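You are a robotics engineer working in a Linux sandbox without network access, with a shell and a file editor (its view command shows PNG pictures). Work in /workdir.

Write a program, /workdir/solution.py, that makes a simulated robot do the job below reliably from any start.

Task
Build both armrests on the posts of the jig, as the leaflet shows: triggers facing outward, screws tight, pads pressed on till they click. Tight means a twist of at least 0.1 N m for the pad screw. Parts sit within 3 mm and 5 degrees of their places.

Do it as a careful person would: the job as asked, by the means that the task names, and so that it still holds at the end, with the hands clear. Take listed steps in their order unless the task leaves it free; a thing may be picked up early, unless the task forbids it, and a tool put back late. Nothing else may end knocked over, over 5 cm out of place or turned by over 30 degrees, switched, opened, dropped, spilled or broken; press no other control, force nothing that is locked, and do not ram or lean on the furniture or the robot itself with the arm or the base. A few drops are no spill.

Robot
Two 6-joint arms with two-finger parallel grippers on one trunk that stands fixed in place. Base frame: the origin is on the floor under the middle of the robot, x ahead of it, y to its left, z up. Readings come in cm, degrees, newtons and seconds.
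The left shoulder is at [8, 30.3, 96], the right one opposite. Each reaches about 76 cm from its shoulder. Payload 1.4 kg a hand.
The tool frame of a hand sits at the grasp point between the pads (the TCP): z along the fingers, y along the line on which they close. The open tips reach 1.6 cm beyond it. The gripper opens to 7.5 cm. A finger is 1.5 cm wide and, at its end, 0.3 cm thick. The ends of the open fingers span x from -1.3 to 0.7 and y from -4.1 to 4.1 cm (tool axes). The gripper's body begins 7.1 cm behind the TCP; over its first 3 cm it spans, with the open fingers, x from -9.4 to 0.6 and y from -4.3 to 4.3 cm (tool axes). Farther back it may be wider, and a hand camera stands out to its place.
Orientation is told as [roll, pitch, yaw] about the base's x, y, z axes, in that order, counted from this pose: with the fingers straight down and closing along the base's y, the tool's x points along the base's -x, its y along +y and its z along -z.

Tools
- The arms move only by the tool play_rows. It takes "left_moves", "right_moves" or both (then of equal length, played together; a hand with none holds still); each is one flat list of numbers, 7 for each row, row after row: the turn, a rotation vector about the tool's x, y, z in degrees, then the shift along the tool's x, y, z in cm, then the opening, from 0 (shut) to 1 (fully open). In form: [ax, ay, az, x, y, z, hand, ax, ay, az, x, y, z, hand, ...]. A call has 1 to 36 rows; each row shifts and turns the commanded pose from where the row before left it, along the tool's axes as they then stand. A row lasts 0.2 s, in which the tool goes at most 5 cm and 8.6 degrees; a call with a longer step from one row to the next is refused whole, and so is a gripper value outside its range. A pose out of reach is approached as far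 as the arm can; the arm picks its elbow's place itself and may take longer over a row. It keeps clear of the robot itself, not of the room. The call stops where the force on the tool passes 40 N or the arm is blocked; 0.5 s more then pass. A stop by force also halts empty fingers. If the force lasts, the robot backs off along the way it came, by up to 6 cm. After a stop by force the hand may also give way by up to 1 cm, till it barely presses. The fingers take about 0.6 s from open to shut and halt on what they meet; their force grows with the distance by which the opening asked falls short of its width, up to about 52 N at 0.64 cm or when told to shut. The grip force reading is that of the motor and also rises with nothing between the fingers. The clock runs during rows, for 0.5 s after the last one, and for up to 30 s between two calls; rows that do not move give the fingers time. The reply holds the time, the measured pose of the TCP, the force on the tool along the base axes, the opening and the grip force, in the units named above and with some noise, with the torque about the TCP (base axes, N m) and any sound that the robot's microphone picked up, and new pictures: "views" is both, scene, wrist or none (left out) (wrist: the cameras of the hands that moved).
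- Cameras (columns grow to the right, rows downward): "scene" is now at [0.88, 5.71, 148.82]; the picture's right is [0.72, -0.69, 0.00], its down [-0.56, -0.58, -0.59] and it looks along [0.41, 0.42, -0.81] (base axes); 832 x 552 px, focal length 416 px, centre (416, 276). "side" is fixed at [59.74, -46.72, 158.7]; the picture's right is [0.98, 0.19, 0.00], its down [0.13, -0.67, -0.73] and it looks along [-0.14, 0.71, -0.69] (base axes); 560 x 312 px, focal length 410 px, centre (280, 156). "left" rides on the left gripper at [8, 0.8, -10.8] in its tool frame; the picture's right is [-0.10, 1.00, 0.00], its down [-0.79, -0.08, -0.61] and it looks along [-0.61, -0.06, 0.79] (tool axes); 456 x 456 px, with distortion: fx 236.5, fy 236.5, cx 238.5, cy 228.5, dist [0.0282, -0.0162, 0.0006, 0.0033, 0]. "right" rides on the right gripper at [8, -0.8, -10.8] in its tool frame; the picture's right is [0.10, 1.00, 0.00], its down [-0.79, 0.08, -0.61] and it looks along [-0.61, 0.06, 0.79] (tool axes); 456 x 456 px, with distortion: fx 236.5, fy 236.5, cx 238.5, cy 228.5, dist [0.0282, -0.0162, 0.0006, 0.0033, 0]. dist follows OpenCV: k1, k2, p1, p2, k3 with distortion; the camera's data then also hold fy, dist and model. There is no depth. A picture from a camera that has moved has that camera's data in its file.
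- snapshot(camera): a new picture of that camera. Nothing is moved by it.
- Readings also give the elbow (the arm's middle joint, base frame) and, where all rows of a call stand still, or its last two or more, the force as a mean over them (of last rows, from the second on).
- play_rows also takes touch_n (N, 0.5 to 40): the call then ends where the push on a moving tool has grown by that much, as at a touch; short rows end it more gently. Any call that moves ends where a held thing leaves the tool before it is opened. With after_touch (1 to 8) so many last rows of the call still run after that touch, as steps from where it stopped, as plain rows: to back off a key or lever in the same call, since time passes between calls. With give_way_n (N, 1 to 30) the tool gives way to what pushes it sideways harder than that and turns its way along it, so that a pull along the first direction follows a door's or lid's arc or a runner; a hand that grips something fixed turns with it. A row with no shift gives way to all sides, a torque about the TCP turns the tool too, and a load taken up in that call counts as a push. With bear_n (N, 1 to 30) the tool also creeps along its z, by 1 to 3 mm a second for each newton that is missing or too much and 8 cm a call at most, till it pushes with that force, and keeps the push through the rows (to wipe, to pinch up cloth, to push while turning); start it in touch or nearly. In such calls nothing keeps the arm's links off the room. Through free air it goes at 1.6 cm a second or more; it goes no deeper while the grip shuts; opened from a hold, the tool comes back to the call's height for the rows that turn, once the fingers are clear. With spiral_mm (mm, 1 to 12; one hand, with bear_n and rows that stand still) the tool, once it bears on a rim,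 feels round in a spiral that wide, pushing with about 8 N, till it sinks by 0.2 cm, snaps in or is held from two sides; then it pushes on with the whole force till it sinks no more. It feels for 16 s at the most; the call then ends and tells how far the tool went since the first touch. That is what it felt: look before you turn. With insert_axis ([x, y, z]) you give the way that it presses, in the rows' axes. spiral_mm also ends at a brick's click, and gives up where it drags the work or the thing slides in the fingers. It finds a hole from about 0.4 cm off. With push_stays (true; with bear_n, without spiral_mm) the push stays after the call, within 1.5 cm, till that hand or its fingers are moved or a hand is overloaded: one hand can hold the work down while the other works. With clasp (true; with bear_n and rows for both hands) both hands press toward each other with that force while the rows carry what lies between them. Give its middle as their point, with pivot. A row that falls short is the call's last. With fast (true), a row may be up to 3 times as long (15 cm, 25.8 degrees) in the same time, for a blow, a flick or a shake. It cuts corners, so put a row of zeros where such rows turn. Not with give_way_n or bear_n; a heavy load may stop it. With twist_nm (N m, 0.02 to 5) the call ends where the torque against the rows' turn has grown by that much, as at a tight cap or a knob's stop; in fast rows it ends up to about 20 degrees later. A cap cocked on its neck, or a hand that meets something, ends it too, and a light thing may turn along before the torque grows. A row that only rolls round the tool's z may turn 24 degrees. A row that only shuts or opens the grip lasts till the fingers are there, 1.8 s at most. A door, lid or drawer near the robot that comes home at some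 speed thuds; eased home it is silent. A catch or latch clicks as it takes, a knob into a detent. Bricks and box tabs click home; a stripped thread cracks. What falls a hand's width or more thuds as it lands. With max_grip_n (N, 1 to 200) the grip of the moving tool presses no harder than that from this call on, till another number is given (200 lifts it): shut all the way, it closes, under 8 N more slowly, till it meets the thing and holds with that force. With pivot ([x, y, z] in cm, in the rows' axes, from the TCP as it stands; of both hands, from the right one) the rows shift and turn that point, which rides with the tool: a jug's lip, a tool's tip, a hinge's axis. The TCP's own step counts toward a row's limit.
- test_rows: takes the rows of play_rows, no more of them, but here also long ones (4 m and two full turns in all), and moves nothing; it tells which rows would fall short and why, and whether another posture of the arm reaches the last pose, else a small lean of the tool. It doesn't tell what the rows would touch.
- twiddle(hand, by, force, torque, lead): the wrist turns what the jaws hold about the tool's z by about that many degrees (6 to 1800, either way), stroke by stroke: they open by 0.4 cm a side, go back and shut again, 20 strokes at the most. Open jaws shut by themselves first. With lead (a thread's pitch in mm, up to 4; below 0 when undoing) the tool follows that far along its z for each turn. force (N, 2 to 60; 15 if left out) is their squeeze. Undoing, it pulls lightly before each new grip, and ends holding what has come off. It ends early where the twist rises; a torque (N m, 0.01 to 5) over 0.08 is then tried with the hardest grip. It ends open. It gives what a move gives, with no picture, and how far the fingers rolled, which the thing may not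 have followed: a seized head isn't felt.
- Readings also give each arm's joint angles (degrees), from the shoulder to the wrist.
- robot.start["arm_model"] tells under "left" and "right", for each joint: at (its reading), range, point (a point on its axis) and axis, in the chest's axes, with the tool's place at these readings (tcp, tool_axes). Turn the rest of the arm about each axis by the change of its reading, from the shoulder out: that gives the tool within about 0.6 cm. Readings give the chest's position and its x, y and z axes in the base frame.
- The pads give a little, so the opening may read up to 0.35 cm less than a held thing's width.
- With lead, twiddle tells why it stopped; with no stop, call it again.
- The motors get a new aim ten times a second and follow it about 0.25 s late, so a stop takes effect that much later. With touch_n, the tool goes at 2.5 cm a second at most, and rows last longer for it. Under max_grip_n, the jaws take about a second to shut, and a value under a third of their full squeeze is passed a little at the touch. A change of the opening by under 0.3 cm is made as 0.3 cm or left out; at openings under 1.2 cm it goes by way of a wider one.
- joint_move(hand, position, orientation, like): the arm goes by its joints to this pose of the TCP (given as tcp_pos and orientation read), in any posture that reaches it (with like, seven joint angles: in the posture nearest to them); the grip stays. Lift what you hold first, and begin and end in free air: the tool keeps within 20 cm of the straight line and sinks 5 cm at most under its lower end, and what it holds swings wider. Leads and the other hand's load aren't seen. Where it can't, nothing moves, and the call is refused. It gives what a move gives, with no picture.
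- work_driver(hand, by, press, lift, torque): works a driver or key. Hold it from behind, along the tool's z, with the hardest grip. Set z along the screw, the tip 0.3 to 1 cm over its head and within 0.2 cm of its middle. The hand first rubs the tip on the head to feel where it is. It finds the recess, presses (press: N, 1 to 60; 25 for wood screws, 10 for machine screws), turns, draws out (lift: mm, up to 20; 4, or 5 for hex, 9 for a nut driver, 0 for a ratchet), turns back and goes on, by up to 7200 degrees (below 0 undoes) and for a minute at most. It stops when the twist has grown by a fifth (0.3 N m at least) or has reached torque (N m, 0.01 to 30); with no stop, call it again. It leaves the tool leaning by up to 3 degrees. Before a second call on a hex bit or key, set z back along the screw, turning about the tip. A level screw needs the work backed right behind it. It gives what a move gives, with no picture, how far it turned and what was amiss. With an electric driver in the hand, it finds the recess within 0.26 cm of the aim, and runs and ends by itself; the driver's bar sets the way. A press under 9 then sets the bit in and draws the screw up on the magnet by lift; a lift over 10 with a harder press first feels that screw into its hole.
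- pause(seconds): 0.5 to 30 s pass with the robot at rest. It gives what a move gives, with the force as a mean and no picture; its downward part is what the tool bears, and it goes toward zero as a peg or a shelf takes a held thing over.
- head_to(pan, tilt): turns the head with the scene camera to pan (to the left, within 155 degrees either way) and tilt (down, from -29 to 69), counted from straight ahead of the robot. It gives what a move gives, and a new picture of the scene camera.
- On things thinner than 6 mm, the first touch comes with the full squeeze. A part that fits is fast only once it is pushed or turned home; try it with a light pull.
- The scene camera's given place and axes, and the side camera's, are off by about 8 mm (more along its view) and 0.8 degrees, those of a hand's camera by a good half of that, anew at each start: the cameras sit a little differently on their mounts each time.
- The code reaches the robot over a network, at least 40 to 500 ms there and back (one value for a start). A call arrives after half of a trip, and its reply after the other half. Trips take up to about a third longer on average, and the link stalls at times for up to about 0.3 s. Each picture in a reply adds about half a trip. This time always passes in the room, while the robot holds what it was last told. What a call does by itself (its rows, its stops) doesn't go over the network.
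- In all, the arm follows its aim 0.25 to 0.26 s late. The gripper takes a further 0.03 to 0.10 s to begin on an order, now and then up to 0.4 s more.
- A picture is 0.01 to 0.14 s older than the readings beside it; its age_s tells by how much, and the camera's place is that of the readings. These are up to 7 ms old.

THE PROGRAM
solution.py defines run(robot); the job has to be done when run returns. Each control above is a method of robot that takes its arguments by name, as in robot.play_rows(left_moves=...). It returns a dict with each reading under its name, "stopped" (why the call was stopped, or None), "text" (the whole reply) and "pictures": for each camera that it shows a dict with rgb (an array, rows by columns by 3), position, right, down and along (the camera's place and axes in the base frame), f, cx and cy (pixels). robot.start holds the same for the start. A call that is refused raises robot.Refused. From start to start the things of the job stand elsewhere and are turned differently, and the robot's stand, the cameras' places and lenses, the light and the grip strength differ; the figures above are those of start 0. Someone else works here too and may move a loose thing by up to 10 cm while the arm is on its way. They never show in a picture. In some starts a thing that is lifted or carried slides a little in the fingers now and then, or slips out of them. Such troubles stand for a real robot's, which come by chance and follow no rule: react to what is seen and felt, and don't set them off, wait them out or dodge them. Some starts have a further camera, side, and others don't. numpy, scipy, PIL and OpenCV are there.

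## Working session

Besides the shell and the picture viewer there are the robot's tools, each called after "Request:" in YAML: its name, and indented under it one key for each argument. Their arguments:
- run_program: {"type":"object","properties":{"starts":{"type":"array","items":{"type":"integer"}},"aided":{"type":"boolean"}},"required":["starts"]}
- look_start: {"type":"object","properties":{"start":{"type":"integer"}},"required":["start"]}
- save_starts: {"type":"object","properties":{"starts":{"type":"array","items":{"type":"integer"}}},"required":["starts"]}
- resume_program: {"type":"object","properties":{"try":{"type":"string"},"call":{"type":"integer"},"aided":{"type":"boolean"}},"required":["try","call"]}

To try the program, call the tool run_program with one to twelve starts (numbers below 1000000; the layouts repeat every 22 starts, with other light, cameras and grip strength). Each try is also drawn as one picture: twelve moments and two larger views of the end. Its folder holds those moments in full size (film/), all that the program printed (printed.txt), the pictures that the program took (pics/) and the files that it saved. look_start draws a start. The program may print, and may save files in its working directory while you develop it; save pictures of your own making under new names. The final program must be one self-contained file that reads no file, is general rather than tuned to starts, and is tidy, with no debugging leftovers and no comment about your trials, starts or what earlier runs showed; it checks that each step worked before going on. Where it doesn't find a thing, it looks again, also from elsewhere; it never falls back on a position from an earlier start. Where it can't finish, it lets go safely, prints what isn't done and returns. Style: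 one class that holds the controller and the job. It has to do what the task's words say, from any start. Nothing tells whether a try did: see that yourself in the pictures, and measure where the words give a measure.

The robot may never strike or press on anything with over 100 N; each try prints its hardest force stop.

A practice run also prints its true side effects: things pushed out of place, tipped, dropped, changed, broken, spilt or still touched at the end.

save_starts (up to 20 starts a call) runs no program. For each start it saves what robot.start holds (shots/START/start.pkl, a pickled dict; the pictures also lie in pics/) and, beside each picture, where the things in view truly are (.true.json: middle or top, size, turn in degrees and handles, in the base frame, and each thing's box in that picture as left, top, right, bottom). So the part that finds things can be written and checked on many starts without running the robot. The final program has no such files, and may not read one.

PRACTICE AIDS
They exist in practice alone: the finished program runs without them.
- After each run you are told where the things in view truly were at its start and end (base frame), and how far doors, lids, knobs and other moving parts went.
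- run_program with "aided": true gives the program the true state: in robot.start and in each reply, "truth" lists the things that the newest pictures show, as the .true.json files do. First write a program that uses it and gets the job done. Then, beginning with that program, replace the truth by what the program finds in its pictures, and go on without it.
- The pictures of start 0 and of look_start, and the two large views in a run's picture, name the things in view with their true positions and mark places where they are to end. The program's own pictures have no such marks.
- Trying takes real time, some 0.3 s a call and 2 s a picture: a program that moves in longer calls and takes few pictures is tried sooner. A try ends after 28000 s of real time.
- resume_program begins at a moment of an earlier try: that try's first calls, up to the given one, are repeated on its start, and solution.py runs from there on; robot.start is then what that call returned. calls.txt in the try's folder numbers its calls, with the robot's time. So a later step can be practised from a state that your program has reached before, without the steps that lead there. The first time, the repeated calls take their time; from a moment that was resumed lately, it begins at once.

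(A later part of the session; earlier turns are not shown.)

```bash
cd /workdir && cat src/f_job.py
```

```text
    # ------------------------------------------------------------ handling parts

    def find(self, kind):
        """A loose part of this kind, just seen from close by."""
        for attempt in range(8):
            if not self.loose(kind):
                self.survey()
            if self.loose(kind):
                guess = max(self.loose(kind), key=lambda thing: thing.score)
                place = apply(guess.pose, PARTS[kind].middle)
                place[2] = place_beads(guess.pose, box_beads(BOXES[kind]))[:, 2].max() + 0.1
                view = self.examine(place, PARTS[kind].distance)
                seen = [thing for thing in self.loose(kind) if getattr(thing, 'view', None) is view]
                if seen:
                    return min(seen, key=lambda thing: norm(thing.pose[:3, 3] - place))
                if guess in self.things:
                    self.things.remove(guess)
        raise Trouble('no %s was found' % kind)

    def pick(self, thing, move):
        arm, kind = move.arm, thing.kind
        self.park(self.other(arm))
        above = inverse(arm, shift(z=4) @ thing.pose @ move.grasp)
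        arm.opening = next((opening for opening in (7.5, 6, 4.5, 3) if opening > move.width + 0.9
                            and self.clearance(arm, above, opening) > 1), move.width + 0.9)
        view = self.go_and_look(arm, above)
        others = [t for t in self.things if t is not thing]
        options = []
        for pose in [thing.pose] + [pose for _, pose in detect(view, kind, others, thing.pose[:3, 3], 1.5, int(kind in SHINY), 9)]:
            part = resting(kind, shift(*(pose - thing.pose)[:2, 3]) @ thing.pose, 0.5, 3)
            view.hand.step = np.zeros(6)
            share = fit([(view, part)], others + [part], (4, 3, 2, 2), 5)[0, 1]
            options.append((share, world(part), view.hand.step))
        share, pose, view.hand.step = max(options, key=first)
        self.note('pre-grasp', [round(o[0],2) for o in options], pose[:3,3]-thing.pose[:3,3], view.hand.step, pictures=[(view, [body(kind, pose)])])
        if share < 0.5:
            self.things.remove(thing)
            raise Trouble('the %s is no longer where it was' % kind)
        thing.pose = pose
        self.trust(arm, view.hand)
        goal = thing.pose @ move.grasp
        self.jaws(arm, move.width + 0.9)
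        self.line(arm, shift(z=0.6) @ goal)
        self.settle(arm, goal, FINGERTIPS, -0.12, 0.12, 0.08)
        miss = to_step(inv(self.tool(arm)) @ goal)
        self.jaws(arm, 0, PARTS[kind].squeeze)
        arm.held, arm.grip, arm.grip_width = thing, from_step(miss * [1, 0, 1, 0, 1, 0]) @ inv(move.grasp), move.width
        self.note('gripped', miss, arm.width, self.reply[arm.name + '_grasp_force'])
        self.line(arm, shift(z=4) @ goal, learn=0)
        self.check_grip(arm)

    def check_grip(self, arm):
        if abs(arm.width - arm.grip_width + 0.1) > 0.4:
            raise Trouble('the %s is not in the fingers' % arm.held.kind)

    def release(self, arm, way):
        """Open the fingers a little and draw the hand back."""
        arm.held = None
        self.jaws(arm, arm.width + 0.9)
        self.line(arm, shift(*way) @ self.tool(arm), learn=0, hold=2)

    def put_down(self, arm, pose):
        goal = pose @ inv(arm.grip)
        self.travel(arm, shift(z=3) @ goal)
        self.line(arm, shift(z=0.4) @ goal)
        self.settle(arm, goal, FINGERTIPS, 0.1, 0.5, 0.2)
        height = apply(self.tool(arm), FINGERTIPS)[2] - apply(goal, FINGERTIPS)[2]
        self.probe(arm, FINGERTIPS, height + 0.1, height - 0.2)
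        arm.held.pose = pose
        self.release(arm, [0, 0, 4])

    def post_observer(self, arm, part):
        """Bring the other hand's camera to where it best adds to what this hand's camera tells of a part."""
        observer, marks = self.other(arm), np.array(PARTS[part.kind].marks)
        observer.opening = FULL_OPENING
        hands, parts = self.robot_bodies()
        parts = [piece for piece in parts if hands[arm.name] in lineage(piece)]

        def telling(viewer, q):
            camera = body('block', forward(viewer, q) @ viewer.mount)
            blockers = [piece for piece in parts if piece.kind != 'camera' or viewer is observer]
            return information(Record(**{**vars(viewer.lens), 'camera': camera, 'robot_parts': blockers}), part, self.things)

        def doubt(q):
            covariance = np.linalg.inv(own + telling(observer, q))
            levers = np.vstack([np.c_[np.eye(3), np.radians(np.cross(np.eye(3), mark)).T] for mark in marks])
            return np.diag(levers @ covariance @ levers.T) @ np.tile([1, 1, 0.3], len(marks))

        own = telling(arm, self.joints(arm)) + np.diag(np.array([0.3, 0.3, 0.3, 4, 4, 4]) ** -2.0)
        for near, far in ((13, 22), (20, 34)):
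            options, rays = self.viewpoints(observer, apply(world(part), marks.mean(0)), near, far, clear=False)
            options = options[unit(rays)[:, 2] > 0.2]
            if len(options) > 3:
                self.travel(observer, min(options[:70], key=doubt))
                return

    def measure(self, arm, host):
        """Find from both hands' cameras how the held part sits in the fingers, and where the hand is against the host."""
        views = self.views(arm, self.other(arm))
        hand = views[0].hand
        held = loosened(arm.held.kind, arm.grip, GRIP_DOUBT, shift(0.1, 0, 1.1), hand)
        fixed = [thing for thing in self.things if not thing.loose and thing.kind in ('jig', 'column', 'trigger', 'plate', 'holder')]
        bodies = [thing if thing is self.jig else loosened(thing.kind, thing.pose, SEAT_DOUBT, thing.pose @ shift(*PARTS[thing.kind].middle))
                  for thing in fixed]
        fingers = [part for part in views[1].robot_parts if part.kind == 'finger' and part.parent is hand]
        others = bodies + [held] + [thing for thing in self.things if thing not in fixed + [arm.held]]
        fit([(views[1], item) for item in bodies], others, (4, 3), 4)
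        carried = [(view, held) for view in views] + [(views[1], finger) for finger in fingers]
        search(carried + [(views[0], item) for item in bodies], others, [hand, held.parent])
        results = fit(carried + [(view, item) for view in views for item in bodies], others, (3, 3, 2, 2))
        self.note('measured', results[:4], held.parent.step, hand.step, views[1].hand.step, bodies[fixed.index(host)].parent and bodies[fixed.index(host)].parent.step,
                  pictures=[(view, bodies + [held] + fingers) for view in views])
        for thing, item in zip(fixed, bodies):
            thing.pose = world(item)
        arm.grip = inv(world(hand)) @ world(held)
        for view in views:
            self.trust(view.arm, view.hand)
        arm.held.pose = world(held)

    def miss(self, arm, seat):
        """Where the leading point of the held part is, counted from its place."""
        mark = PARTS[arm.held.kind].marks[0]
        return apply(inv(seat.host.pose) @ self.tool(arm) @ arm.grip, mark) - apply(seat.offset, mark)

    def over(self, arm, seat, height, aside=(0, 0)):
        """The tool pose that holds the part over its seat."""
        return seat.host.pose @ shift(*aside, height) @ seat.offset @ inv(arm.grip)

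    def tip(self, arm):
        return apply(arm.grip, PARTS[arm.held.kind].marks[0])

    def hover(self, arm, seat, height, aside=(0, 0), highest=0.7, lowest=0.12):
        """Bring the held part, by eye, to where a dip of the shoulder lands it at this height over its seat."""
        part = seat.part
        for _ in range(4):
            self.settle(arm, self.over(arm, seat, height, aside), self.tip(arm), lowest, highest, part.aim, 4, part.turn)
            self.measure(arm, seat.host)
            self.note('hover', self.miss(arm, seat), to_step(inv(seat.host.pose @ seat.offset) @ arm.held.pose)[3:])
            if self.settle(arm, self.over(arm, seat, height, aside), self.tip(arm), lowest - 0.07, highest + 0.2, 1.25 * part.aim, 0, 1.5 * part.turn):
                return

    def approach(self, arm, seat):
        """Carry the held part to just over its seat, with the other hand's camera looking on."""
        self.travel(arm, self.over(arm, seat, seat.part.entry + 1.5))
        self.check_grip(arm)
        self.post_observer(arm, arm.held)
        self.measure(arm, seat.host)
        self.line(arm, self.over(arm, seat, seat.part.entry + 0.7))

    def enter(self, arm, seat):
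        """Feel the held part into the mouth of its seat."""
        part = seat.part
        self.approach(arm, seat)
        for aside in SEARCH:
            self.hover(arm, seat, part.mouth, aside, 0.7 + part.entry - part.mouth, 0.12 + part.entry - part.mouth)
            height = self.miss(arm, seat)[2]
            self.probe(arm, self.tip(arm), height - part.mouth + 0.33, height - part.entry - 0.1)
            self.note('probed', self.miss(arm, seat))
            if self.miss(arm, seat)[2] < part.mouth - 0.16:
                return
            self.hoist(arm, self.tip(arm), part.entry + 0.45 - self.miss(arm, seat)[2])
        raise Trouble('the %s does not go in' % arm.held.kind)

    def insert(self, arm, move):
        thing, seat = arm.held, move.seat
        self.enter(arm, seat)
        if thing.kind == 'column':
            self.slide_down(arm, seat)
        elif thing.kind == 'plate':
            for _ in range(4):
                self.hoist(arm, self.tip(arm), 0.3 - self.miss(arm, seat)[2])
                self.hover(arm, seat, 0, highest=0.5)
                self.probe(arm, self.tip(arm), self.miss(arm, seat)[2] + 0.05, self.miss(arm, seat)[2] - 0.2)
                self.measure(arm, seat.host)
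                self.note('laid', self.misfit(thing, seat))
                if self.misfit(thing, seat)[0] < 0.08:
                    break
        elif self.miss(arm, seat)[2] > move.release + 0.1:
            self.probe(arm, self.tip(arm), self.miss(arm, seat)[2] - move.release, 0)
        self.note('down', self.miss(arm, seat))
        self.checkpoint("held")
        self.release(arm, [0, 0, 3.5])
        thing.pose, thing.loose = seat.host.pose @ shift(z=PARTS[thing.kind].stand) @ seat.offset, False

    def misfit(self, thing, seat):
        """How far the marks of a part lie beside their places at the most, and how far over them."""
        marks = PARTS[thing.kind].marks
        misses = apply(inv(seat.host.pose) @ thing.pose, marks) - apply(seat.offset, marks)
        return np.array([norm(misses[:, :2]).max(), misses[:, 2].max()])

    def inspect(self, thing, arm):
        """How far a part lies from where it belongs, and how well it is seen there."""
        views = self.views(arm, self.other(arm))
        part = loosened(thing.kind, thing.pose, [0.3, 0.3, 0.5, 4, 4, 4], thing.pose @ shift(*PARTS[thing.kind].middle))
        fixed = [t for t in self.things if not t.loose and t.kind in ('jig', 'column', 'trigger', 'plate') and t is not thing]
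        others = [part] + [t for t in self.things if t is not thing]
        results = fit([(view, item) for item in [part] + fixed for view in views], others, (5, 4, 3, 2, 2), 3)
        self.note('inspected', results[:2], part.parent.step, pictures=[(view, [part]) for view in views])
        thing.pose = world(part)
        return part.parent.step

    def mount(self, kind, seats):
        """Bring a loose part of this kind to one of the seats; returns the part and its seat."""
        for attempt in range(4):
            thing = self.find(kind)
            move = self.choose_move(thing, seats)
            self.note('move', kind, move.arm.name, move.cost, move.seat is not None, inverse(move.arm, thing.pose @ move.grasp), inverse(move.arm, move.target @ move.grasp))
            self.pick(thing, move)
            if move.seat is None:
                self.put_down(move.arm, move.target)
                continue
            self.insert(move.arm, move)
            self.inspect(thing, move.arm)
            return thing, move.seat
        raise Trouble('a %s could not be mounted' % kind)

    def seats(self, kind, post, hole=0):
        """The poses in which a part may go onto a post; hole tells a screw's place along the column's top."""
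        height, yaws = SEATS[kind]
        if kind == 'column':
            return [Record(post=post, part=PARTS[kind], host=self.jig, offset=shift(0, 7 * post.side, height) @ rot(Z, 90 * post.side))]
        return [Record(post=post, part=PARTS[kind], host=post.parts['column'],
                       offset=shift(1.35 * (kind == 'trigger'), hole, height) @ rot(Z, yaw)) for yaw in yaws]

    # ------------------------------------------------------------ the driver

    def draw_driver(self, screws):
        """Take the driver from its holder, with the arm and the grasp that reach all screws; each is a list of seats."""
        grasps = grasp_set('driver')

        def costs(arm):
            return self.grasp_costs(arm, self.driver, self.driver.pose[None], grasps, 7.5)[0] + sum(
                self.grasp_costs(arm, self.driver, np.array([seat.host.pose @ seat.offset for seat in seats]), grasps, 2.5).min(0) for seats in screws)

        cost, arm, grasp = min(((cost, arm, grasp) for arm in self.arms.values() for cost, grasp in zip(costs(arm), grasps.poses)), key=first)
        if not np.isfinite(cost):
            raise Trouble('no grasp of the driver reaches all screws')
        self.park(self.other(arm))
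        arm.opening = FULL_OPENING
        view = self.go_and_look(arm, self.driver.pose @ grasp @ shift(z=-6))
        foot = body('block', self.holder.pose, sigma=[0.6, 0.6, 0.05, 0.1, 0.1, 2])
        pair = [body('driver', DRIVER_STOWED, foot), body('holder', np.eye(4), foot)]
        results = fit([(view, item) for item in pair], pair, (6, 4, 3, 2, 2), 10)
        self.note('driver', cost, results, foot.step, view.hand.step, pictures=[(view, pair[::-1])])
        if results[0, 1] < 0.5:
            raise Trouble('the driver is not in its holder')
        self.driver.pose, self.holder.pose = map(world, pair)
        self.trust(arm, view.hand)
        goal = self.driver.pose @ grasp
        self.line(arm, goal)
        self.settle(arm, goal, FINGERTIPS, -0.15, 0.15, 0.08)
        self.jaws(arm, 0)
        start, arm.aim = self.tool(arm), arm.read.copy()
        arm.held, arm.grip, arm.grip_width = self.driver, inv(start) @ self.driver.pose, grasps.widths[0]
        self.note('gripped', to_step(inv(goal) @ start), arm.width)
        self.check_grip(arm)
        for rise in range(1, 9):
            self.line(arm, shift(z=rise) @ start, learn=0)
            self.note('  drawn', rise, to_step(inv(self.holder.pose) @ self.driver.pose), self.reply[arm.name + '_wrist_force'])
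            if self.tool(arm)[2, 3] < start[2, 3] + rise - 2.5:
                raise Trouble('the driver sticks in its holder')
        return arm

    def best_seat(self, arm, seats):
        """Of the seats, the one that the arm reaches best with what it holds."""
        grasp = Record(poses=inv(arm.grip)[None], widths=np.array([arm.grip_width]))
        costs = self.grasp_costs(arm, arm.held, np.array([seat.host.pose @ seat.offset for seat in seats]), grasp, seats[0].part.entry + 1.5)[:, 0]
        if not np.isfinite(costs.min()):
            raise Trouble('the %s cannot be brought to its place' % arm.held.kind)
        return seats[costs.argmin()]

    def set_bit(self, arm, seat):
        """Put the bit into a screw's recess."""
        self.approach(arm, seat)
        for aside in SEARCH:
            self.hover(arm, seat, seat.part.mouth, aside, lowest=0.2)
            height = self.miss(arm, seat)[2]
            self.probe(arm, self.tip(arm), height - seat.part.stand + 0.15, height - seat.part.entry - 0.1)
            self.measure(arm, seat.host)
            miss = self.miss(arm, seat)
            self.note('bit', miss)
            if norm(miss[:2] - aside) < 0.17 and miss[2] < seat.part.mouth - 0.16:
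                return
            self.hoist(arm, self.tip(arm), seat.part.entry + 0.5 - miss[2])
        raise Trouble('the bit does not find the screw')

    def run_screw(self, arm, seat):
        """Press the driver on till its clutch clicks; returns whether the screw is tight."""
        q = inverse(arm, shift(z=-self.miss(arm, seat)[2] / 2) @ self.tool(arm))
        force, heights, twists, self.sounds = 11.5, [], [], []
        self.bear(arm, q, self.tip(arm), 6)
        while self.bear(arm, q, self.tip(arm), force)['stopped'] and force > 8:
            force -= 1
        for _ in range(30):
            reply = self.call('pause', seconds=2)
            heights.append(self.miss(arm, seat)[2])
            twists.append(reply[arm.name + '_moment'][2])
            self.note('  run', force, self.miss(arm, seat), twists[-1], reply[arm.name + '_wrist_force'])
            if any('click' in sound for sound in self.sounds) or len(heights) > 4 and heights[-5] - heights[-1] < 0.04:
                break
        twisted = any('click' in sound for sound in self.sounds) or np.mean(twists[-3:]) - min(twists) > 0.25
        self.bear(arm, q, self.tip(arm), 3)
        # The twist that is left in the bit wedges it in the recess.
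        centre = apply(self.tool(arm), self.tip(arm))
        unwound = shift(*centre) @ rot(Z, 8) @ shift(*-centre) @ self.tool(arm)
        self.line(arm, unwound, learn=0, push=(self.tip(arm), [0, 0, -3]))
        self.measure(arm, seat.host)
        miss = self.miss(arm, seat)
        self.note('run', twisted, miss, self.reply[arm.name + '_moment'])
        for turn in (0, 5, -5, 10):
            self.line(arm, shift(z=2.5) @ shift(*centre) @ rot(Z, turn) @ shift(*-centre) @ unwound, learn=0)
            self.note('  out', self.miss(arm, seat))
            if self.miss(arm, seat)[2] > miss[2] + 1.2:
                return twisted and miss[2] < 0.2 and norm(miss[:2]) < 0.25
        raise Trouble('the bit sticks in the screw')

    def slide_down(self, arm, seat):
        """Let the held part slide down its guide till it stops."""
        for _ in range(12):
            height = self.miss(arm, seat)[2]
            self.line(arm, self.over(arm, seat, max(height - 1, -0.2)), step=0.3, learn=0.3 * (height > 1), push=(self.tip(arm), [0, 0, -0.5]))
            self.note('  slid', self.miss(arm, seat), self.reply[arm.name + '_wrist_force'])
            if self.miss(arm, seat)[2] > height - 0.05:
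                return

    def stow_driver(self, arm):
        seat = Record(part=PARTS['driver'], host=self.holder, offset=DRIVER_STOWED)
        self.enter(arm, seat)
        self.slide_down(arm, seat)
        self.note('stowed', self.miss(arm, seat))
        arm.held = None
        self.jaws(arm, FULL_OPENING)
        self.line(arm, self.tool(arm) @ shift(z=-6), learn=0)
        self.driver.pose = self.holder.pose @ DRIVER_STOWED
```

```bash
cd /workdir && cat src/b3_vision.py src/b4_detect.py
```

```text
# ---------------------------------------------------------------- fitting models to pictures

def body(kind, pose, parent=None, sigma=None):
    """Something with a pose, given in its parent's frame; sigma says how far a fit may shift and turn it."""
    return Record(kind=kind, pose=pose, parent=parent, sigma=sigma, step=np.zeros(6), loose=False)


def world(item):
    pose = item.pose @ from_step(item.step) if item.step.any() else item.pose
    return pose if item.parent is None else world(item.parent) @ pose


def lineage(item):
    return [] if item is None else [item] + lineage(item.parent)


def finger_bodies(hand, opening):
    return [body(kind, np.diag([1, side, 1, 1]) @ shift(y=opening / 2), hand) for kind in ('finger', 'finger base') for side in (1, -1)]


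def picture_pose(picture):
    u, _, vt = np.linalg.svd(np.array([picture['right'], picture['down'], picture['along']], float).T)
    pose = shift(*picture['position'])
    pose[:3, :3] = u @ vt
    return pose


def against_mat(rgb):
    """Logarithms of red by green, blue by green and green, counted from the colour of the mat."""
    red, green, blue = np.moveaxis(np.log(rgb + 8), 2, 0)
    colour = np.dstack([red - green, blue - green, green])
    some = colour[::4, ::4].reshape(-1, 3)
    some = some[(abs(some - [-0.21, -0.12, 5]) < [0.14, 0.17, 0.9]).all(1)]
    if len(some) < 50:
        return colour - np.float32([-0.17, -0.15, 5])
    return colour - np.median(some[abs(some[:, 0] - np.percentile(some[:, 0], 35)) < 0.03], axis=0)


def make_view(picture, camera, robot_parts):
    rgb = cv2.GaussianBlur(picture['rgb'].astype(np.float32), (0, 0), 0.6)
    grey = rgb.mean(2, keepdims=True)
    tint = (rgb[..., 0] - rgb[..., 1]) / (rgb[..., 0] + rgb[..., 1] + 25)
    return Record(rgb=rgb, image=2.5 * (rgb - grey) + 0.58 * grey, tint=tint, colour=against_mat(rgb),
                  camera=camera, robot_parts=robot_parts,
                  focal=np.array([picture['f'], picture.get('fy', picture['f'])]),
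                  centre=np.array([picture['cx'], picture['cy']]), dist=np.array(picture.get('dist', np.zeros(5))))


def distort(view, xy):
    k, x, y = view.dist, xy[..., 0], xy[..., 1]
    r = np.minimum(x * x + y * y, 2.5)
    gain = 1 + r * (k[0] + r * (k[1] + r * k[4]))
    return np.stack([x * gain + 2 * k[2] * x * y + k[3] * (r + 2 * x * x), y * gain + k[2] * (r + 2 * y * y) + 2 * k[3] * x * y], -1)


def pixels(view, points):
    """Pixels of points that are given in the camera's frame."""
    return distort(view, points[..., :2] / np.maximum(points[..., 2:], 1e-3)) * view.focal + view.centre


def project(view, points):
    return pixels(view, apply(inv(world(view.camera)), points))


def on_plane(view, uv, height):
    """Where the rays through pixels meet a level plane."""
    xy = seen = (np.asarray(uv, float) - view.centre) / view.focal
    for _ in range(4):
        xy = xy + seen - distort(view, xy)
    eye = world(view.camera)
    rays = xy @ eye[:3, :2].T + eye[:3, 2]
    return eye[:3, 3] + rays * (height - eye[2, 3]) / np.minimum(rays[..., 2:], -1e-3)


def hidden(points, eye, blockers):
    """Which points a solid piece hides from the eye; blockers are pairs of a body and a margin."""
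    blocked = np.zeros(len(points), bool)
    for item, margin in blockers:
        frame = inv(world(item))
        start = apply(frame, points)
        ray = apply(frame, eye) - start
        length = norm(ray)
        ray /= length[:, None]
        for part in MODELS[item.kind]:
            if part.planes is not None:
                along = np.clip(((part.centre - start) * ray).sum(1), 0, length)
                near = np.nonzero(~blocked & (norm(start + ray * along[:, None] - part.centre) < part.radius + 0.3))[0]
                if len(near):
                    rate = ray[near] @ part.planes[:, :3].T + 1e-9
                    meet = (margin - part.planes[:, 3] - start[near] @ part.planes[:, :3].T) / rate
                    enter = np.where(rate < 0, meet, 0).max(1)
                    leave = np.where(rate > 0, meet, np.inf).min(1)
                    blocked[near] = (leave > np.maximum(enter, 0.1)) & (enter < length[near])
    return blocked


def outline_points(view, item, others):
    """Points along the visible outlines of a body's pieces, with the outward normals in the picture."""
    eye, pose = world(view.camera), world(item)
    local = inv(eye) @ pose
    points, normals, sources, shadows = [np.zeros((0, 3))], [np.zeros((0, 2))], [np.zeros((0, 4))], []
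    for index, part in enumerate(MODELS[item.kind]):
        corners = apply(local, part.points)
        if not part.outline or corners[:, 2].min() < 1.5:
            continue
        flat_corners = corners[:, :2] / corners[:, 2:] * view.focal
        ring = cv2.convexHull(flat_corners.astype(np.float32), returnPoints=False)[:, 0]
        ring = np.r_[ring, ring[0]]
        sides = np.diff(flat_corners[ring], axis=0)
        if part.outline == 'rim':
            shadows.append((index, flat_corners[ring[:-1]], unit(sides)[:, ::-1] * [1, -1]))
        ends = np.r_[0, np.cumsum(norm(sides))]
        if ends[-1] < 12:
            continue
        count = int(np.clip(ends[-1] / 3, 8, 6 * np.sqrt(ends[-1])))
        at = (np.arange(count) + 0.5) * ends[-1] / count
        before, k, after = (np.searchsorted(ends, (at + d) % ends[-1], 'right') - 1 for d in (-1.2, 0, 1.2))
        smooth = (unit(sides[before]) * unit(sides[after])).sum(1) > 0.55
        share = ((at - ends[k]) / (ends[k + 1] - ends[k]))[:, None]
        points.append((part.points[ring[k]] * (1 - share) + part.points[ring[k + 1]] * share)[smooth])
        normals.append((unit(sides[k])[:, ::-1] * [1, -1])[smooth])
        sources.append(np.c_[np.full(count, index), ring[k], ring[k + 1], share][smooth])
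    points, normals, sources = map(np.vstack, (points, normals, sources))
    seen = apply(local, points)
    uv = pixels(view, seen)
    keep = (uv > 2).all(1) & (uv < np.array(view.rgb.shape[1::-1]) - 3).all(1)
    outside = seen[:, :2] / seen[:, 2:] * view.focal + normals
    for _, corners, outward in shadows:
        keep &= ~np.isin(sources[:, 0], [index for index, *_ in shadows]) | (((outside[:, None] - corners) * outward).sum(2).max(1) > 0)
    blockers = [(other, -0.04) for other in others] + [(part, -0.04 if part is item else 0.1) for part in view.robot_parts]
    keep[keep] = ~hidden(apply(pose, points[keep]), eye[:3, 3], blockers)
    return points[keep], normals[keep], uv[keep], sources[keep]


def edge_profiles(image, uv, normals, reach):
    """Edge strength along each normal, in steps of half a pixel from -reach to reach."""
    offsets = np.arange(-2 * reach - 1, 2 * reach + 2) / 2
    lines = uv[:, None] + normals[:, None] * offsets[:, None]
    across = normals[:, None, ::-1] * [1, -1]
    colours = sum(cv2.remap(image, (lines + side * across).astype(np.float32), None, cv2.INTER_LINEAR,
                            borderMode=cv2.BORDER_REPLICATE) for side in (-0.8, 0, 0.8)) / 3
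    change = colours[:, 2:] - colours[:, :-2]
    return 4 * abs(change) if image.ndim == 2 else norm(change) / (colours.mean((1, 2))[:, None] + 30)


def edge_strength(view, item, uv, normals, reach):
    """Shiny things go by their tint where they lie on the mat, and elsewhere by their outermost edge."""
    if item.kind not in SHINY:
        return edge_profiles(view.image, uv, normals, reach)
    if world(item)[2, 3] < TABLE + 0.62 and item.loose:
        return edge_profiles(view.tint, uv, normals, reach)
    wide = edge_profiles(view.image, uv, normals, reach + 3)
    peaks = np.where((wide >= np.roll(wide, 1, 1)) & (wide >= np.roll(wide, -1, 1)), wide, 0)
    outer = np.max([np.roll(peaks, -k, 1) for k in range(3, 7)], 0)
    return (wide * np.where(outer > np.maximum(0.05, 0.3 * wide), 0.15, 1))[:, 6:-6]


def find_edges(view, item, uv, normals, reach, slide):
    """Offsets along the normals to the nearest clear edges, and their weights. Slide lets the outline move as a whole first."""
    strength = edge_strength(view, item, uv, normals, reach + slide)
    offsets = np.arange(strength.shape[1]) / 2 - reach - slide
    clear = np.minimum(strength, 0.08 + 0.15 * strength)
    rows, expected = np.arange(len(uv)), np.zeros(len(uv))
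    if slide:
        moves = np.array([m for m in itertools.product(np.arange(-slide, slide + 0.5), repeat=2) if np.hypot(*m) <= slide])
        scores = clear[rows, np.rint(2 * (moves @ normals.T + reach + slide)).astype(int)].mean(1)
        expected = normals @ moves[(scores * (1 - 0.1 * norm(moves) / slide)).argmax()]
    peak = (strength[:, 1:-1] >= strength[:, :-2]) & (strength[:, 1:-1] >= strength[:, 2:])
    distance = (offsets[1:-1] - expected[:, None]) / reach
    score = peak * clear[:, 1:-1] * np.exp(-1.4 * distance ** 2) * (abs(distance) <= 1)
    k = score.argmax(1) + 1
    a, b, c = strength[rows, k - 1], strength[rows, k], strength[rows, k + 1]
    found = offsets[k] + 0.5 * np.clip((a - c) / (2 * (a - 2 * b + c) - 1e-9), -0.5, 0.5)
    return found, np.where(score.max(1) > 0, np.clip((b - 0.02) / 0.08, 0, 1), 0)


def edge_slopes(view, spots, normals):
    """For points on an outline, how many pixels it moves along its normal for each cm that the point moves."""
    eye = world(view.camera)
    seen = apply(inv(eye), spots)
    return np.c_[normals, -(normals * seen[:, :2]).sum(1) / seen[:, 2]] * view.focal[0] / seen[:, 2:] @ eye[:3, :3].T


def information(view, item, others):
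    """How well a view tells the shifts and turns of a body, along the body's own axes."""
    points, normals, _, _ = outline_points(view, item, others)
    slopes = edge_slopes(view, apply(world(item), points), normals) @ world(item)[:3, :3]
    jacobian = np.c_[slopes, np.radians(np.cross(points, slopes))]
    jacobian -= jacobian.sum(0) / (len(points) + 6)
    return jacobian.T @ jacobian / (0.4 + len(points) / 100)


def step_slopes(view, item, points, normals, free):
    """For points on a body's outline, how many pixels it moves along its normal with each step of the free bodies."""
    spots = apply(world(item), points)
    slope, columns = edge_slopes(view, spots, normals), [np.zeros((len(spots), 0))]
    for b in free:
        sign, frame = (b in lineage(item)) - (b in lineage(view.camera)), world(b)
        columns += [sign * slope @ frame[:3, :3], sign * np.radians(np.cross(spots - frame[:3, 3], slope)) @ frame[:3, :3]]
    return np.hstack(columns)


def search(sightings, others, free, spread=2.0, reach=16, count=120):
    """Let the outlines snap to edges from many first guesses at the free bodies' steps, and keep the best outcome."""
    sigma, slopes, profiles, shares = np.concatenate([b.sigma for b in free]), [], [], []
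    for view, item in sightings:
        points, normals, uv, _ = outline_points(view, item, others)
        if len(uv):
            slopes.append(step_slopes(view, item, points, normals, free) * sigma)
            profiles.append(edge_strength(view, item, uv, normals, reach))
            shares.append(np.full(len(uv), 1 / np.sqrt(1 + len(uv) / 50)))
    if not slopes:
        return
    slopes, strength, shares = np.vstack(slopes), np.vstack(profiles), np.concatenate(shares)
    peaks = (strength >= np.roll(strength, 1, 1)) * (strength >= np.roll(strength, -1, 1)) * np.clip((strength - 0.02) / 0.08, 0, 0.85 + strength)
    offsets, rows = np.arange(strength.shape[1]) / 2 - reach, np.arange(len(slopes))
    steps = np.random.default_rng(0).normal(size=(count, len(sigma))) * np.linspace(0, 1.5 * spread, count)[:, None]
    for width in (5, 4, 3, 2, 2, 1.5, 1.5):
        lures = peaks[:, None] * np.float32(np.exp(-1.4 * ((offsets - offsets[:, None]) / width) ** 2))
        at = np.rint(2 * (steps @ slopes.T + reach)).astype(int).clip(0, len(offsets) - 1)
        found, weights = offsets[lures.argmax(2)[rows, at]], lures.max(2)[rows, at] * shares
        scores = weights.sum(1) - 5 * np.log(1 + (steps ** 2).sum(1) / 5)
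        weighted = slopes.T * weights[:, None]
        steps = np.linalg.solve(weighted @ slopes + np.eye(len(sigma)) / spread, weighted @ found[..., None])[..., 0]
    for b, step in zip(free, (steps[scores.argmax()] * sigma).reshape(-1, 6)):
        b.step = b.step + step


def fit(sightings, others, reaches=(4, 3, 2, 2), slide=0):
    """Move the free bodies till the outlines of each (view, body) pair lie on edges. Leaves each one's covariance.

    Returns for each pair how many outline points are in view and the share of them that lies on an edge."""
    free = []
    for view, item in sightings:
        free += [b for b in lineage(view.camera) + lineage(item) if b.sigma is not None and b not in free]
    prior = np.concatenate([np.broadcast_to(b.sigma, 6) for b in free] + [np.zeros(0)]) ** -2.0
    for stage, reach in enumerate(reaches):
        measured = []
        for view, item in sightings:
            points, normals, uv, _ = outline_points(view, item, others)
            found, weights = find_edges(view, item, uv, normals, reach, slide * (stage == 0)) if len(uv) else (np.zeros(0),) * 2
            measured.append((points, normals, (uv * normals).sum(1) + found, weights))
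        for repeat in range(3):
            normal_matrix = np.diag(prior)
            pull = prior * np.concatenate([b.step for b in free] + [np.zeros(0)])
            results = []
            for (view, item), (points, normals, targets, weights) in zip(sightings, measured):
                miss = (project(view, apply(world(item), points)) * normals).sum(1) - targets
                jacobian = step_slopes(view, item, points, normals, free)
                scale = 0.25 * reach + (slide if stage == repeat == 0 else 0)
                w = weights / (1 + (miss / scale) ** 2) / 0.6 ** 2
                # Blur and glare widen or narrow a whole outline a little; that says nothing of its distance.
                swell = w @ jacobian / (w.sum() + 0.25 ** -2)
                normal_matrix += jacobian.T @ (jacobian * w[:, None]) - np.outer(w @ jacobian, swell)
                pull += jacobian.T @ (w * miss) - swell * (w @ miss)
                results.append((len(miss), ((abs(miss) < 1) * (weights > 0.15)).sum() / max(len(miss), 1)))
            covariance = np.linalg.inv(normal_matrix)
            for k, (b, change) in enumerate(zip(free, (covariance @ pull).reshape(-1, 6))):
                b.step = b.step - change
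                b.covariance = covariance[6 * k:6 * k + 6, 6 * k:6 * k + 6]
    return np.array(results)


def accept(item):
    """Take a fitted step over into a body's pose."""
    item.pose, item.step = item.pose @ from_step(item.step), np.zeros(6)



# ---------------------------------------------------------------- finding loose parts

# Colour against the mat, its spread, and the cell size (cm) at which a part is searched for.
LOOKS = {
    'pad': ([0.16, 0.13, -1.15], [0.05, 0.06, 0.4], 0.5),
    'column': ([0.16, 0.13, -0.95], [0.05, 0.06, 0.5], 0.4),
    'plate': ([0.21, -0.1, 0.05], [0.045, 0.08, 0.55], 0.3),
    'trigger': ([0.72, -0.43, -0.5], [0.17, 0.22, 0.6], 0.2),
    'screw': ([0.21, -0.14, -0.2], [0.06, 0.07, 0.7], 0.1),
    'spring': ([0.15, 0.06, -0.3], [0.05, 0.06, 0.9], 0.1),
}


def likeness(colour, kind):
    """How much of each colour is that of a part; small parts are seen blended with the mat."""
    mean, spread = np.float32(LOOKS[kind][:2])
    share = np.clip(colour[..., :1] / mean[0], 0, 1) if kind in SHINY else np.float32([1])
    return share[..., 0] / (1 + (((colour - share * mean) / spread) ** 2).sum(-1) ** 2 / 25)


def silhouettes(view, items, margin):
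    mask = np.zeros(view.rgb.shape[:2], np.uint8)
    for item in items:
        local = inv(world(view.camera)) @ world(item)
        for part in MODELS[item.kind]:
            corners = apply(local, part.points)
            if corners[:, 2].min() > 1:
                cv2.fillConvexPoly(mask, cv2.convexHull(pixels(view, corners).round().astype(np.int32)), 1)
    return cv2.dilate(mask, np.ones((2 * margin + 1,) * 2))


def stencil(kind, pose, eye, middle, cell, half):
    """Weights that favour a part's silhouette, as the eye sees it on a level plane, and those of a band round it."""
    mask = np.zeros((2 * half + 1,) * 2, np.uint8)
    for part in MODELS[kind]:
        rays = apply(pose, part.points) - eye
        corners = (eye + rays * (middle[2] - eye[2]) / np.minimum(rays[:, 2:], -1) - middle)[:, :2] / cell + half
        cv2.fillConvexPoly(mask, cv2.convexHull((16 * corners).round().astype(np.int32)), 1, shift=4)
    band = cv2.dilate(mask, cv2.getStructuringElement(cv2.MORPH_ELLIPSE, (9, 9))) - cv2.dilate(mask, np.ones((3, 3)))
    return np.float32(mask / mask.sum()), np.float32(band / max(band.sum(), 1))


def detect(view, kind, known, centre, reach, count, rests=1):
    """The likeliest poses of a kind of part on the table near a place, as (score, pose), best first."""
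    cell, eye = LOOKS[kind][2], world(view.camera)[:3, 3]
    corners = np.vstack([part.points for part in MODELS[kind]])
    size = np.ptp(corners, axis=0)
    height = TABLE + (0.4 if kind == 'screw' else size[2] / 2)
    half = int(0.75 * size.max() / cell) + 6
    steps = np.arange(-int(reach / cell) - 2 * half, int(reach / cell) + 2 * half + 1) * cell
    spots = np.dstack([*np.meshgrid(centre[0] + steps, centre[1] + steps), np.full((len(steps),) * 2, height)])
    uv = project(view, spots.reshape(-1, 3)).reshape(len(steps), -1, 2).astype(np.float32)
    covered = silhouettes(view, known + view.robot_parts, 2) > 0
    alike = likeness(view.colour, kind)
    busy = np.maximum(alike, (0.9 if kind in SHINY else 0.5) * np.clip(view.colour[..., 0] / 0.15, 0, 1))
    alike, busy = (cv2.remap(np.float32(np.where(covered, 0.15, layer)), uv, None, cv2.INTER_LINEAR, borderValue=0.15)
                   for layer in (alike, busy))
    width = np.sqrt(size.min() * size.max()) / cell
    blobs = cv2.GaussianBlur(alike, (0, 0), 0.3 * width) - cv2.GaussianBlur(busy, (0, 0), 0.9 * width)
    blobs[norm(spots[..., :2] - centre[:2]) > reach] = 0

    def match(at, rest, yaw, slack):
        window = tuple(slice(k - half - slack, k + half + slack + 1) for k in at)
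        inside, band = stencil(kind, flat(*spots[at][:2], yaw) @ rest, eye, spots[at], cell, half)
        scores = cv2.matchTemplate(alike[window], inside, cv2.TM_CCORR) - cv2.matchTemplate(busy[window], band, cv2.TM_CCORR)
        _, score, _, place = cv2.minMaxLoc(scores)
        return score, (at[0] + place[1] - slack, at[1] + place[0] - slack), rest, yaw

    found = []
    for _ in range(count):
        seed = np.unravel_index(blobs.argmax(), blobs.shape)
        if blobs[seed] < 0.06:
            break
        best = max((match(seed, rest, yaw, half // 2) for rest, period in RESTS[kind][:rests] for yaw in range(0, period, 12)), key=first)
        for turn in (6, 3, 2):
            best = max((match(best[1], best[2], best[3] + k * turn, half // 6) for k in (-2, -1, 0, 1, 2)), key=first)
        found.append((best[0], flat(*spots[best[1]][:2], best[3]) @ best[2]))
        blobs[norm(spots - spots[seed]) < 0.6 * size.min() + 0.3] = 0
        blobs[(abs(apply(inv(found[-1][1]), spots)[..., :2]) < size[:2] / 2 + 0.2 * size.max() + 0.4).all(-1)
              & (norm(spots[..., :2] - found[-1][1][:2, 3]) < size.max())] = 0
    found.sort(key=first, reverse=True)
    return [(score, pose) for k, (score, pose) in enumerate(found)
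            if all(norm(pose[:2, 3] - better[:2, 3]) > 0.8 * size.min() + 0.3 for _, better in found[:k])]


def loosened(kind, pose, sigma, pivot=None, parent=None):
    """A body that a fit may shift and turn about a pivot."""
    pivot = pose if pivot is None else pivot
    return body(kind, inv(pivot) @ pose, body('block', pivot, parent, sigma))


def resting(kind, pose, spread=0.6, turn=6):
    """A body that may slide and turn on the table."""
    part = loosened(kind, pose, [spread, spread, 0.04, 0.15, 0.15, turn], shift(*pose[:3, 3]))
    part.loose = True
    return part


def brightness(view, pose, points):
    uv = project(view, apply(pose, points)).astype(np.float32)
    return cv2.remap(view.colour[..., 2], uv[None], None, cv2.INTER_LINEAR, borderMode=cv2.BORDER_REPLICATE)[0]


def turned_right(view, kind, pose):
    """Of a pose and its half turn, the one in which a column's slot or a trigger's cup lies where the picture has it."""
    def evidence(option):
        if kind == 'column':
            gap, wall = ([[x, y, 8.4] for x in (1.35, 1.5, 1.65) for y in ys] for ys in (np.linspace(-0.5, 0.5, 5), (-2, -1.6, 1.6, 2)))
        else:
            gap, wall = disc(-1.35, 0, 1.45, 0.35), disc(-1.35, 0, 1.45, 0.9)
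        return abs(brightness(view, option, gap) - np.median(brightness(view, option, wall))).mean()

    return max(pose, pose @ rot(Z, 180), key=evidence) if kind in ('column', 'trigger') else pose


def recognise(view, kind, pose, known):
    """Fit a part's outline from a rough pose; returns the pose, and the share of the outline that lies on edges."""
    part = resting(kind, turned_right(view, kind, pose), turn=20 if kind == 'screw' else 6)
    seen, share = fit([(view, part)], known + [part], (3, 3, 2, 2) if kind in SHINY else (6, 5, 4, 3, 2, 2), 3)[0]
    return turned_right(view, kind, world(part)), share * (seen > 10)


def patches(view, mask, least, height):
    """For each patch of at least so many pixels in a mask, where its rays meet a level plane."""
    _, labels, stats, _ = cv2.connectedComponentsWithStats(mask.astype(np.uint8))
    return [on_plane(view, np.argwhere(labels == k)[:, ::-1], height) for k in np.nonzero(stats[1:, 4] >= least)[0] + 1]


def zone(pose, *boxes):
    """Room that the arms keep out of."""
    item = body('block', pose)
    item.boxes = boxes
    return item
```

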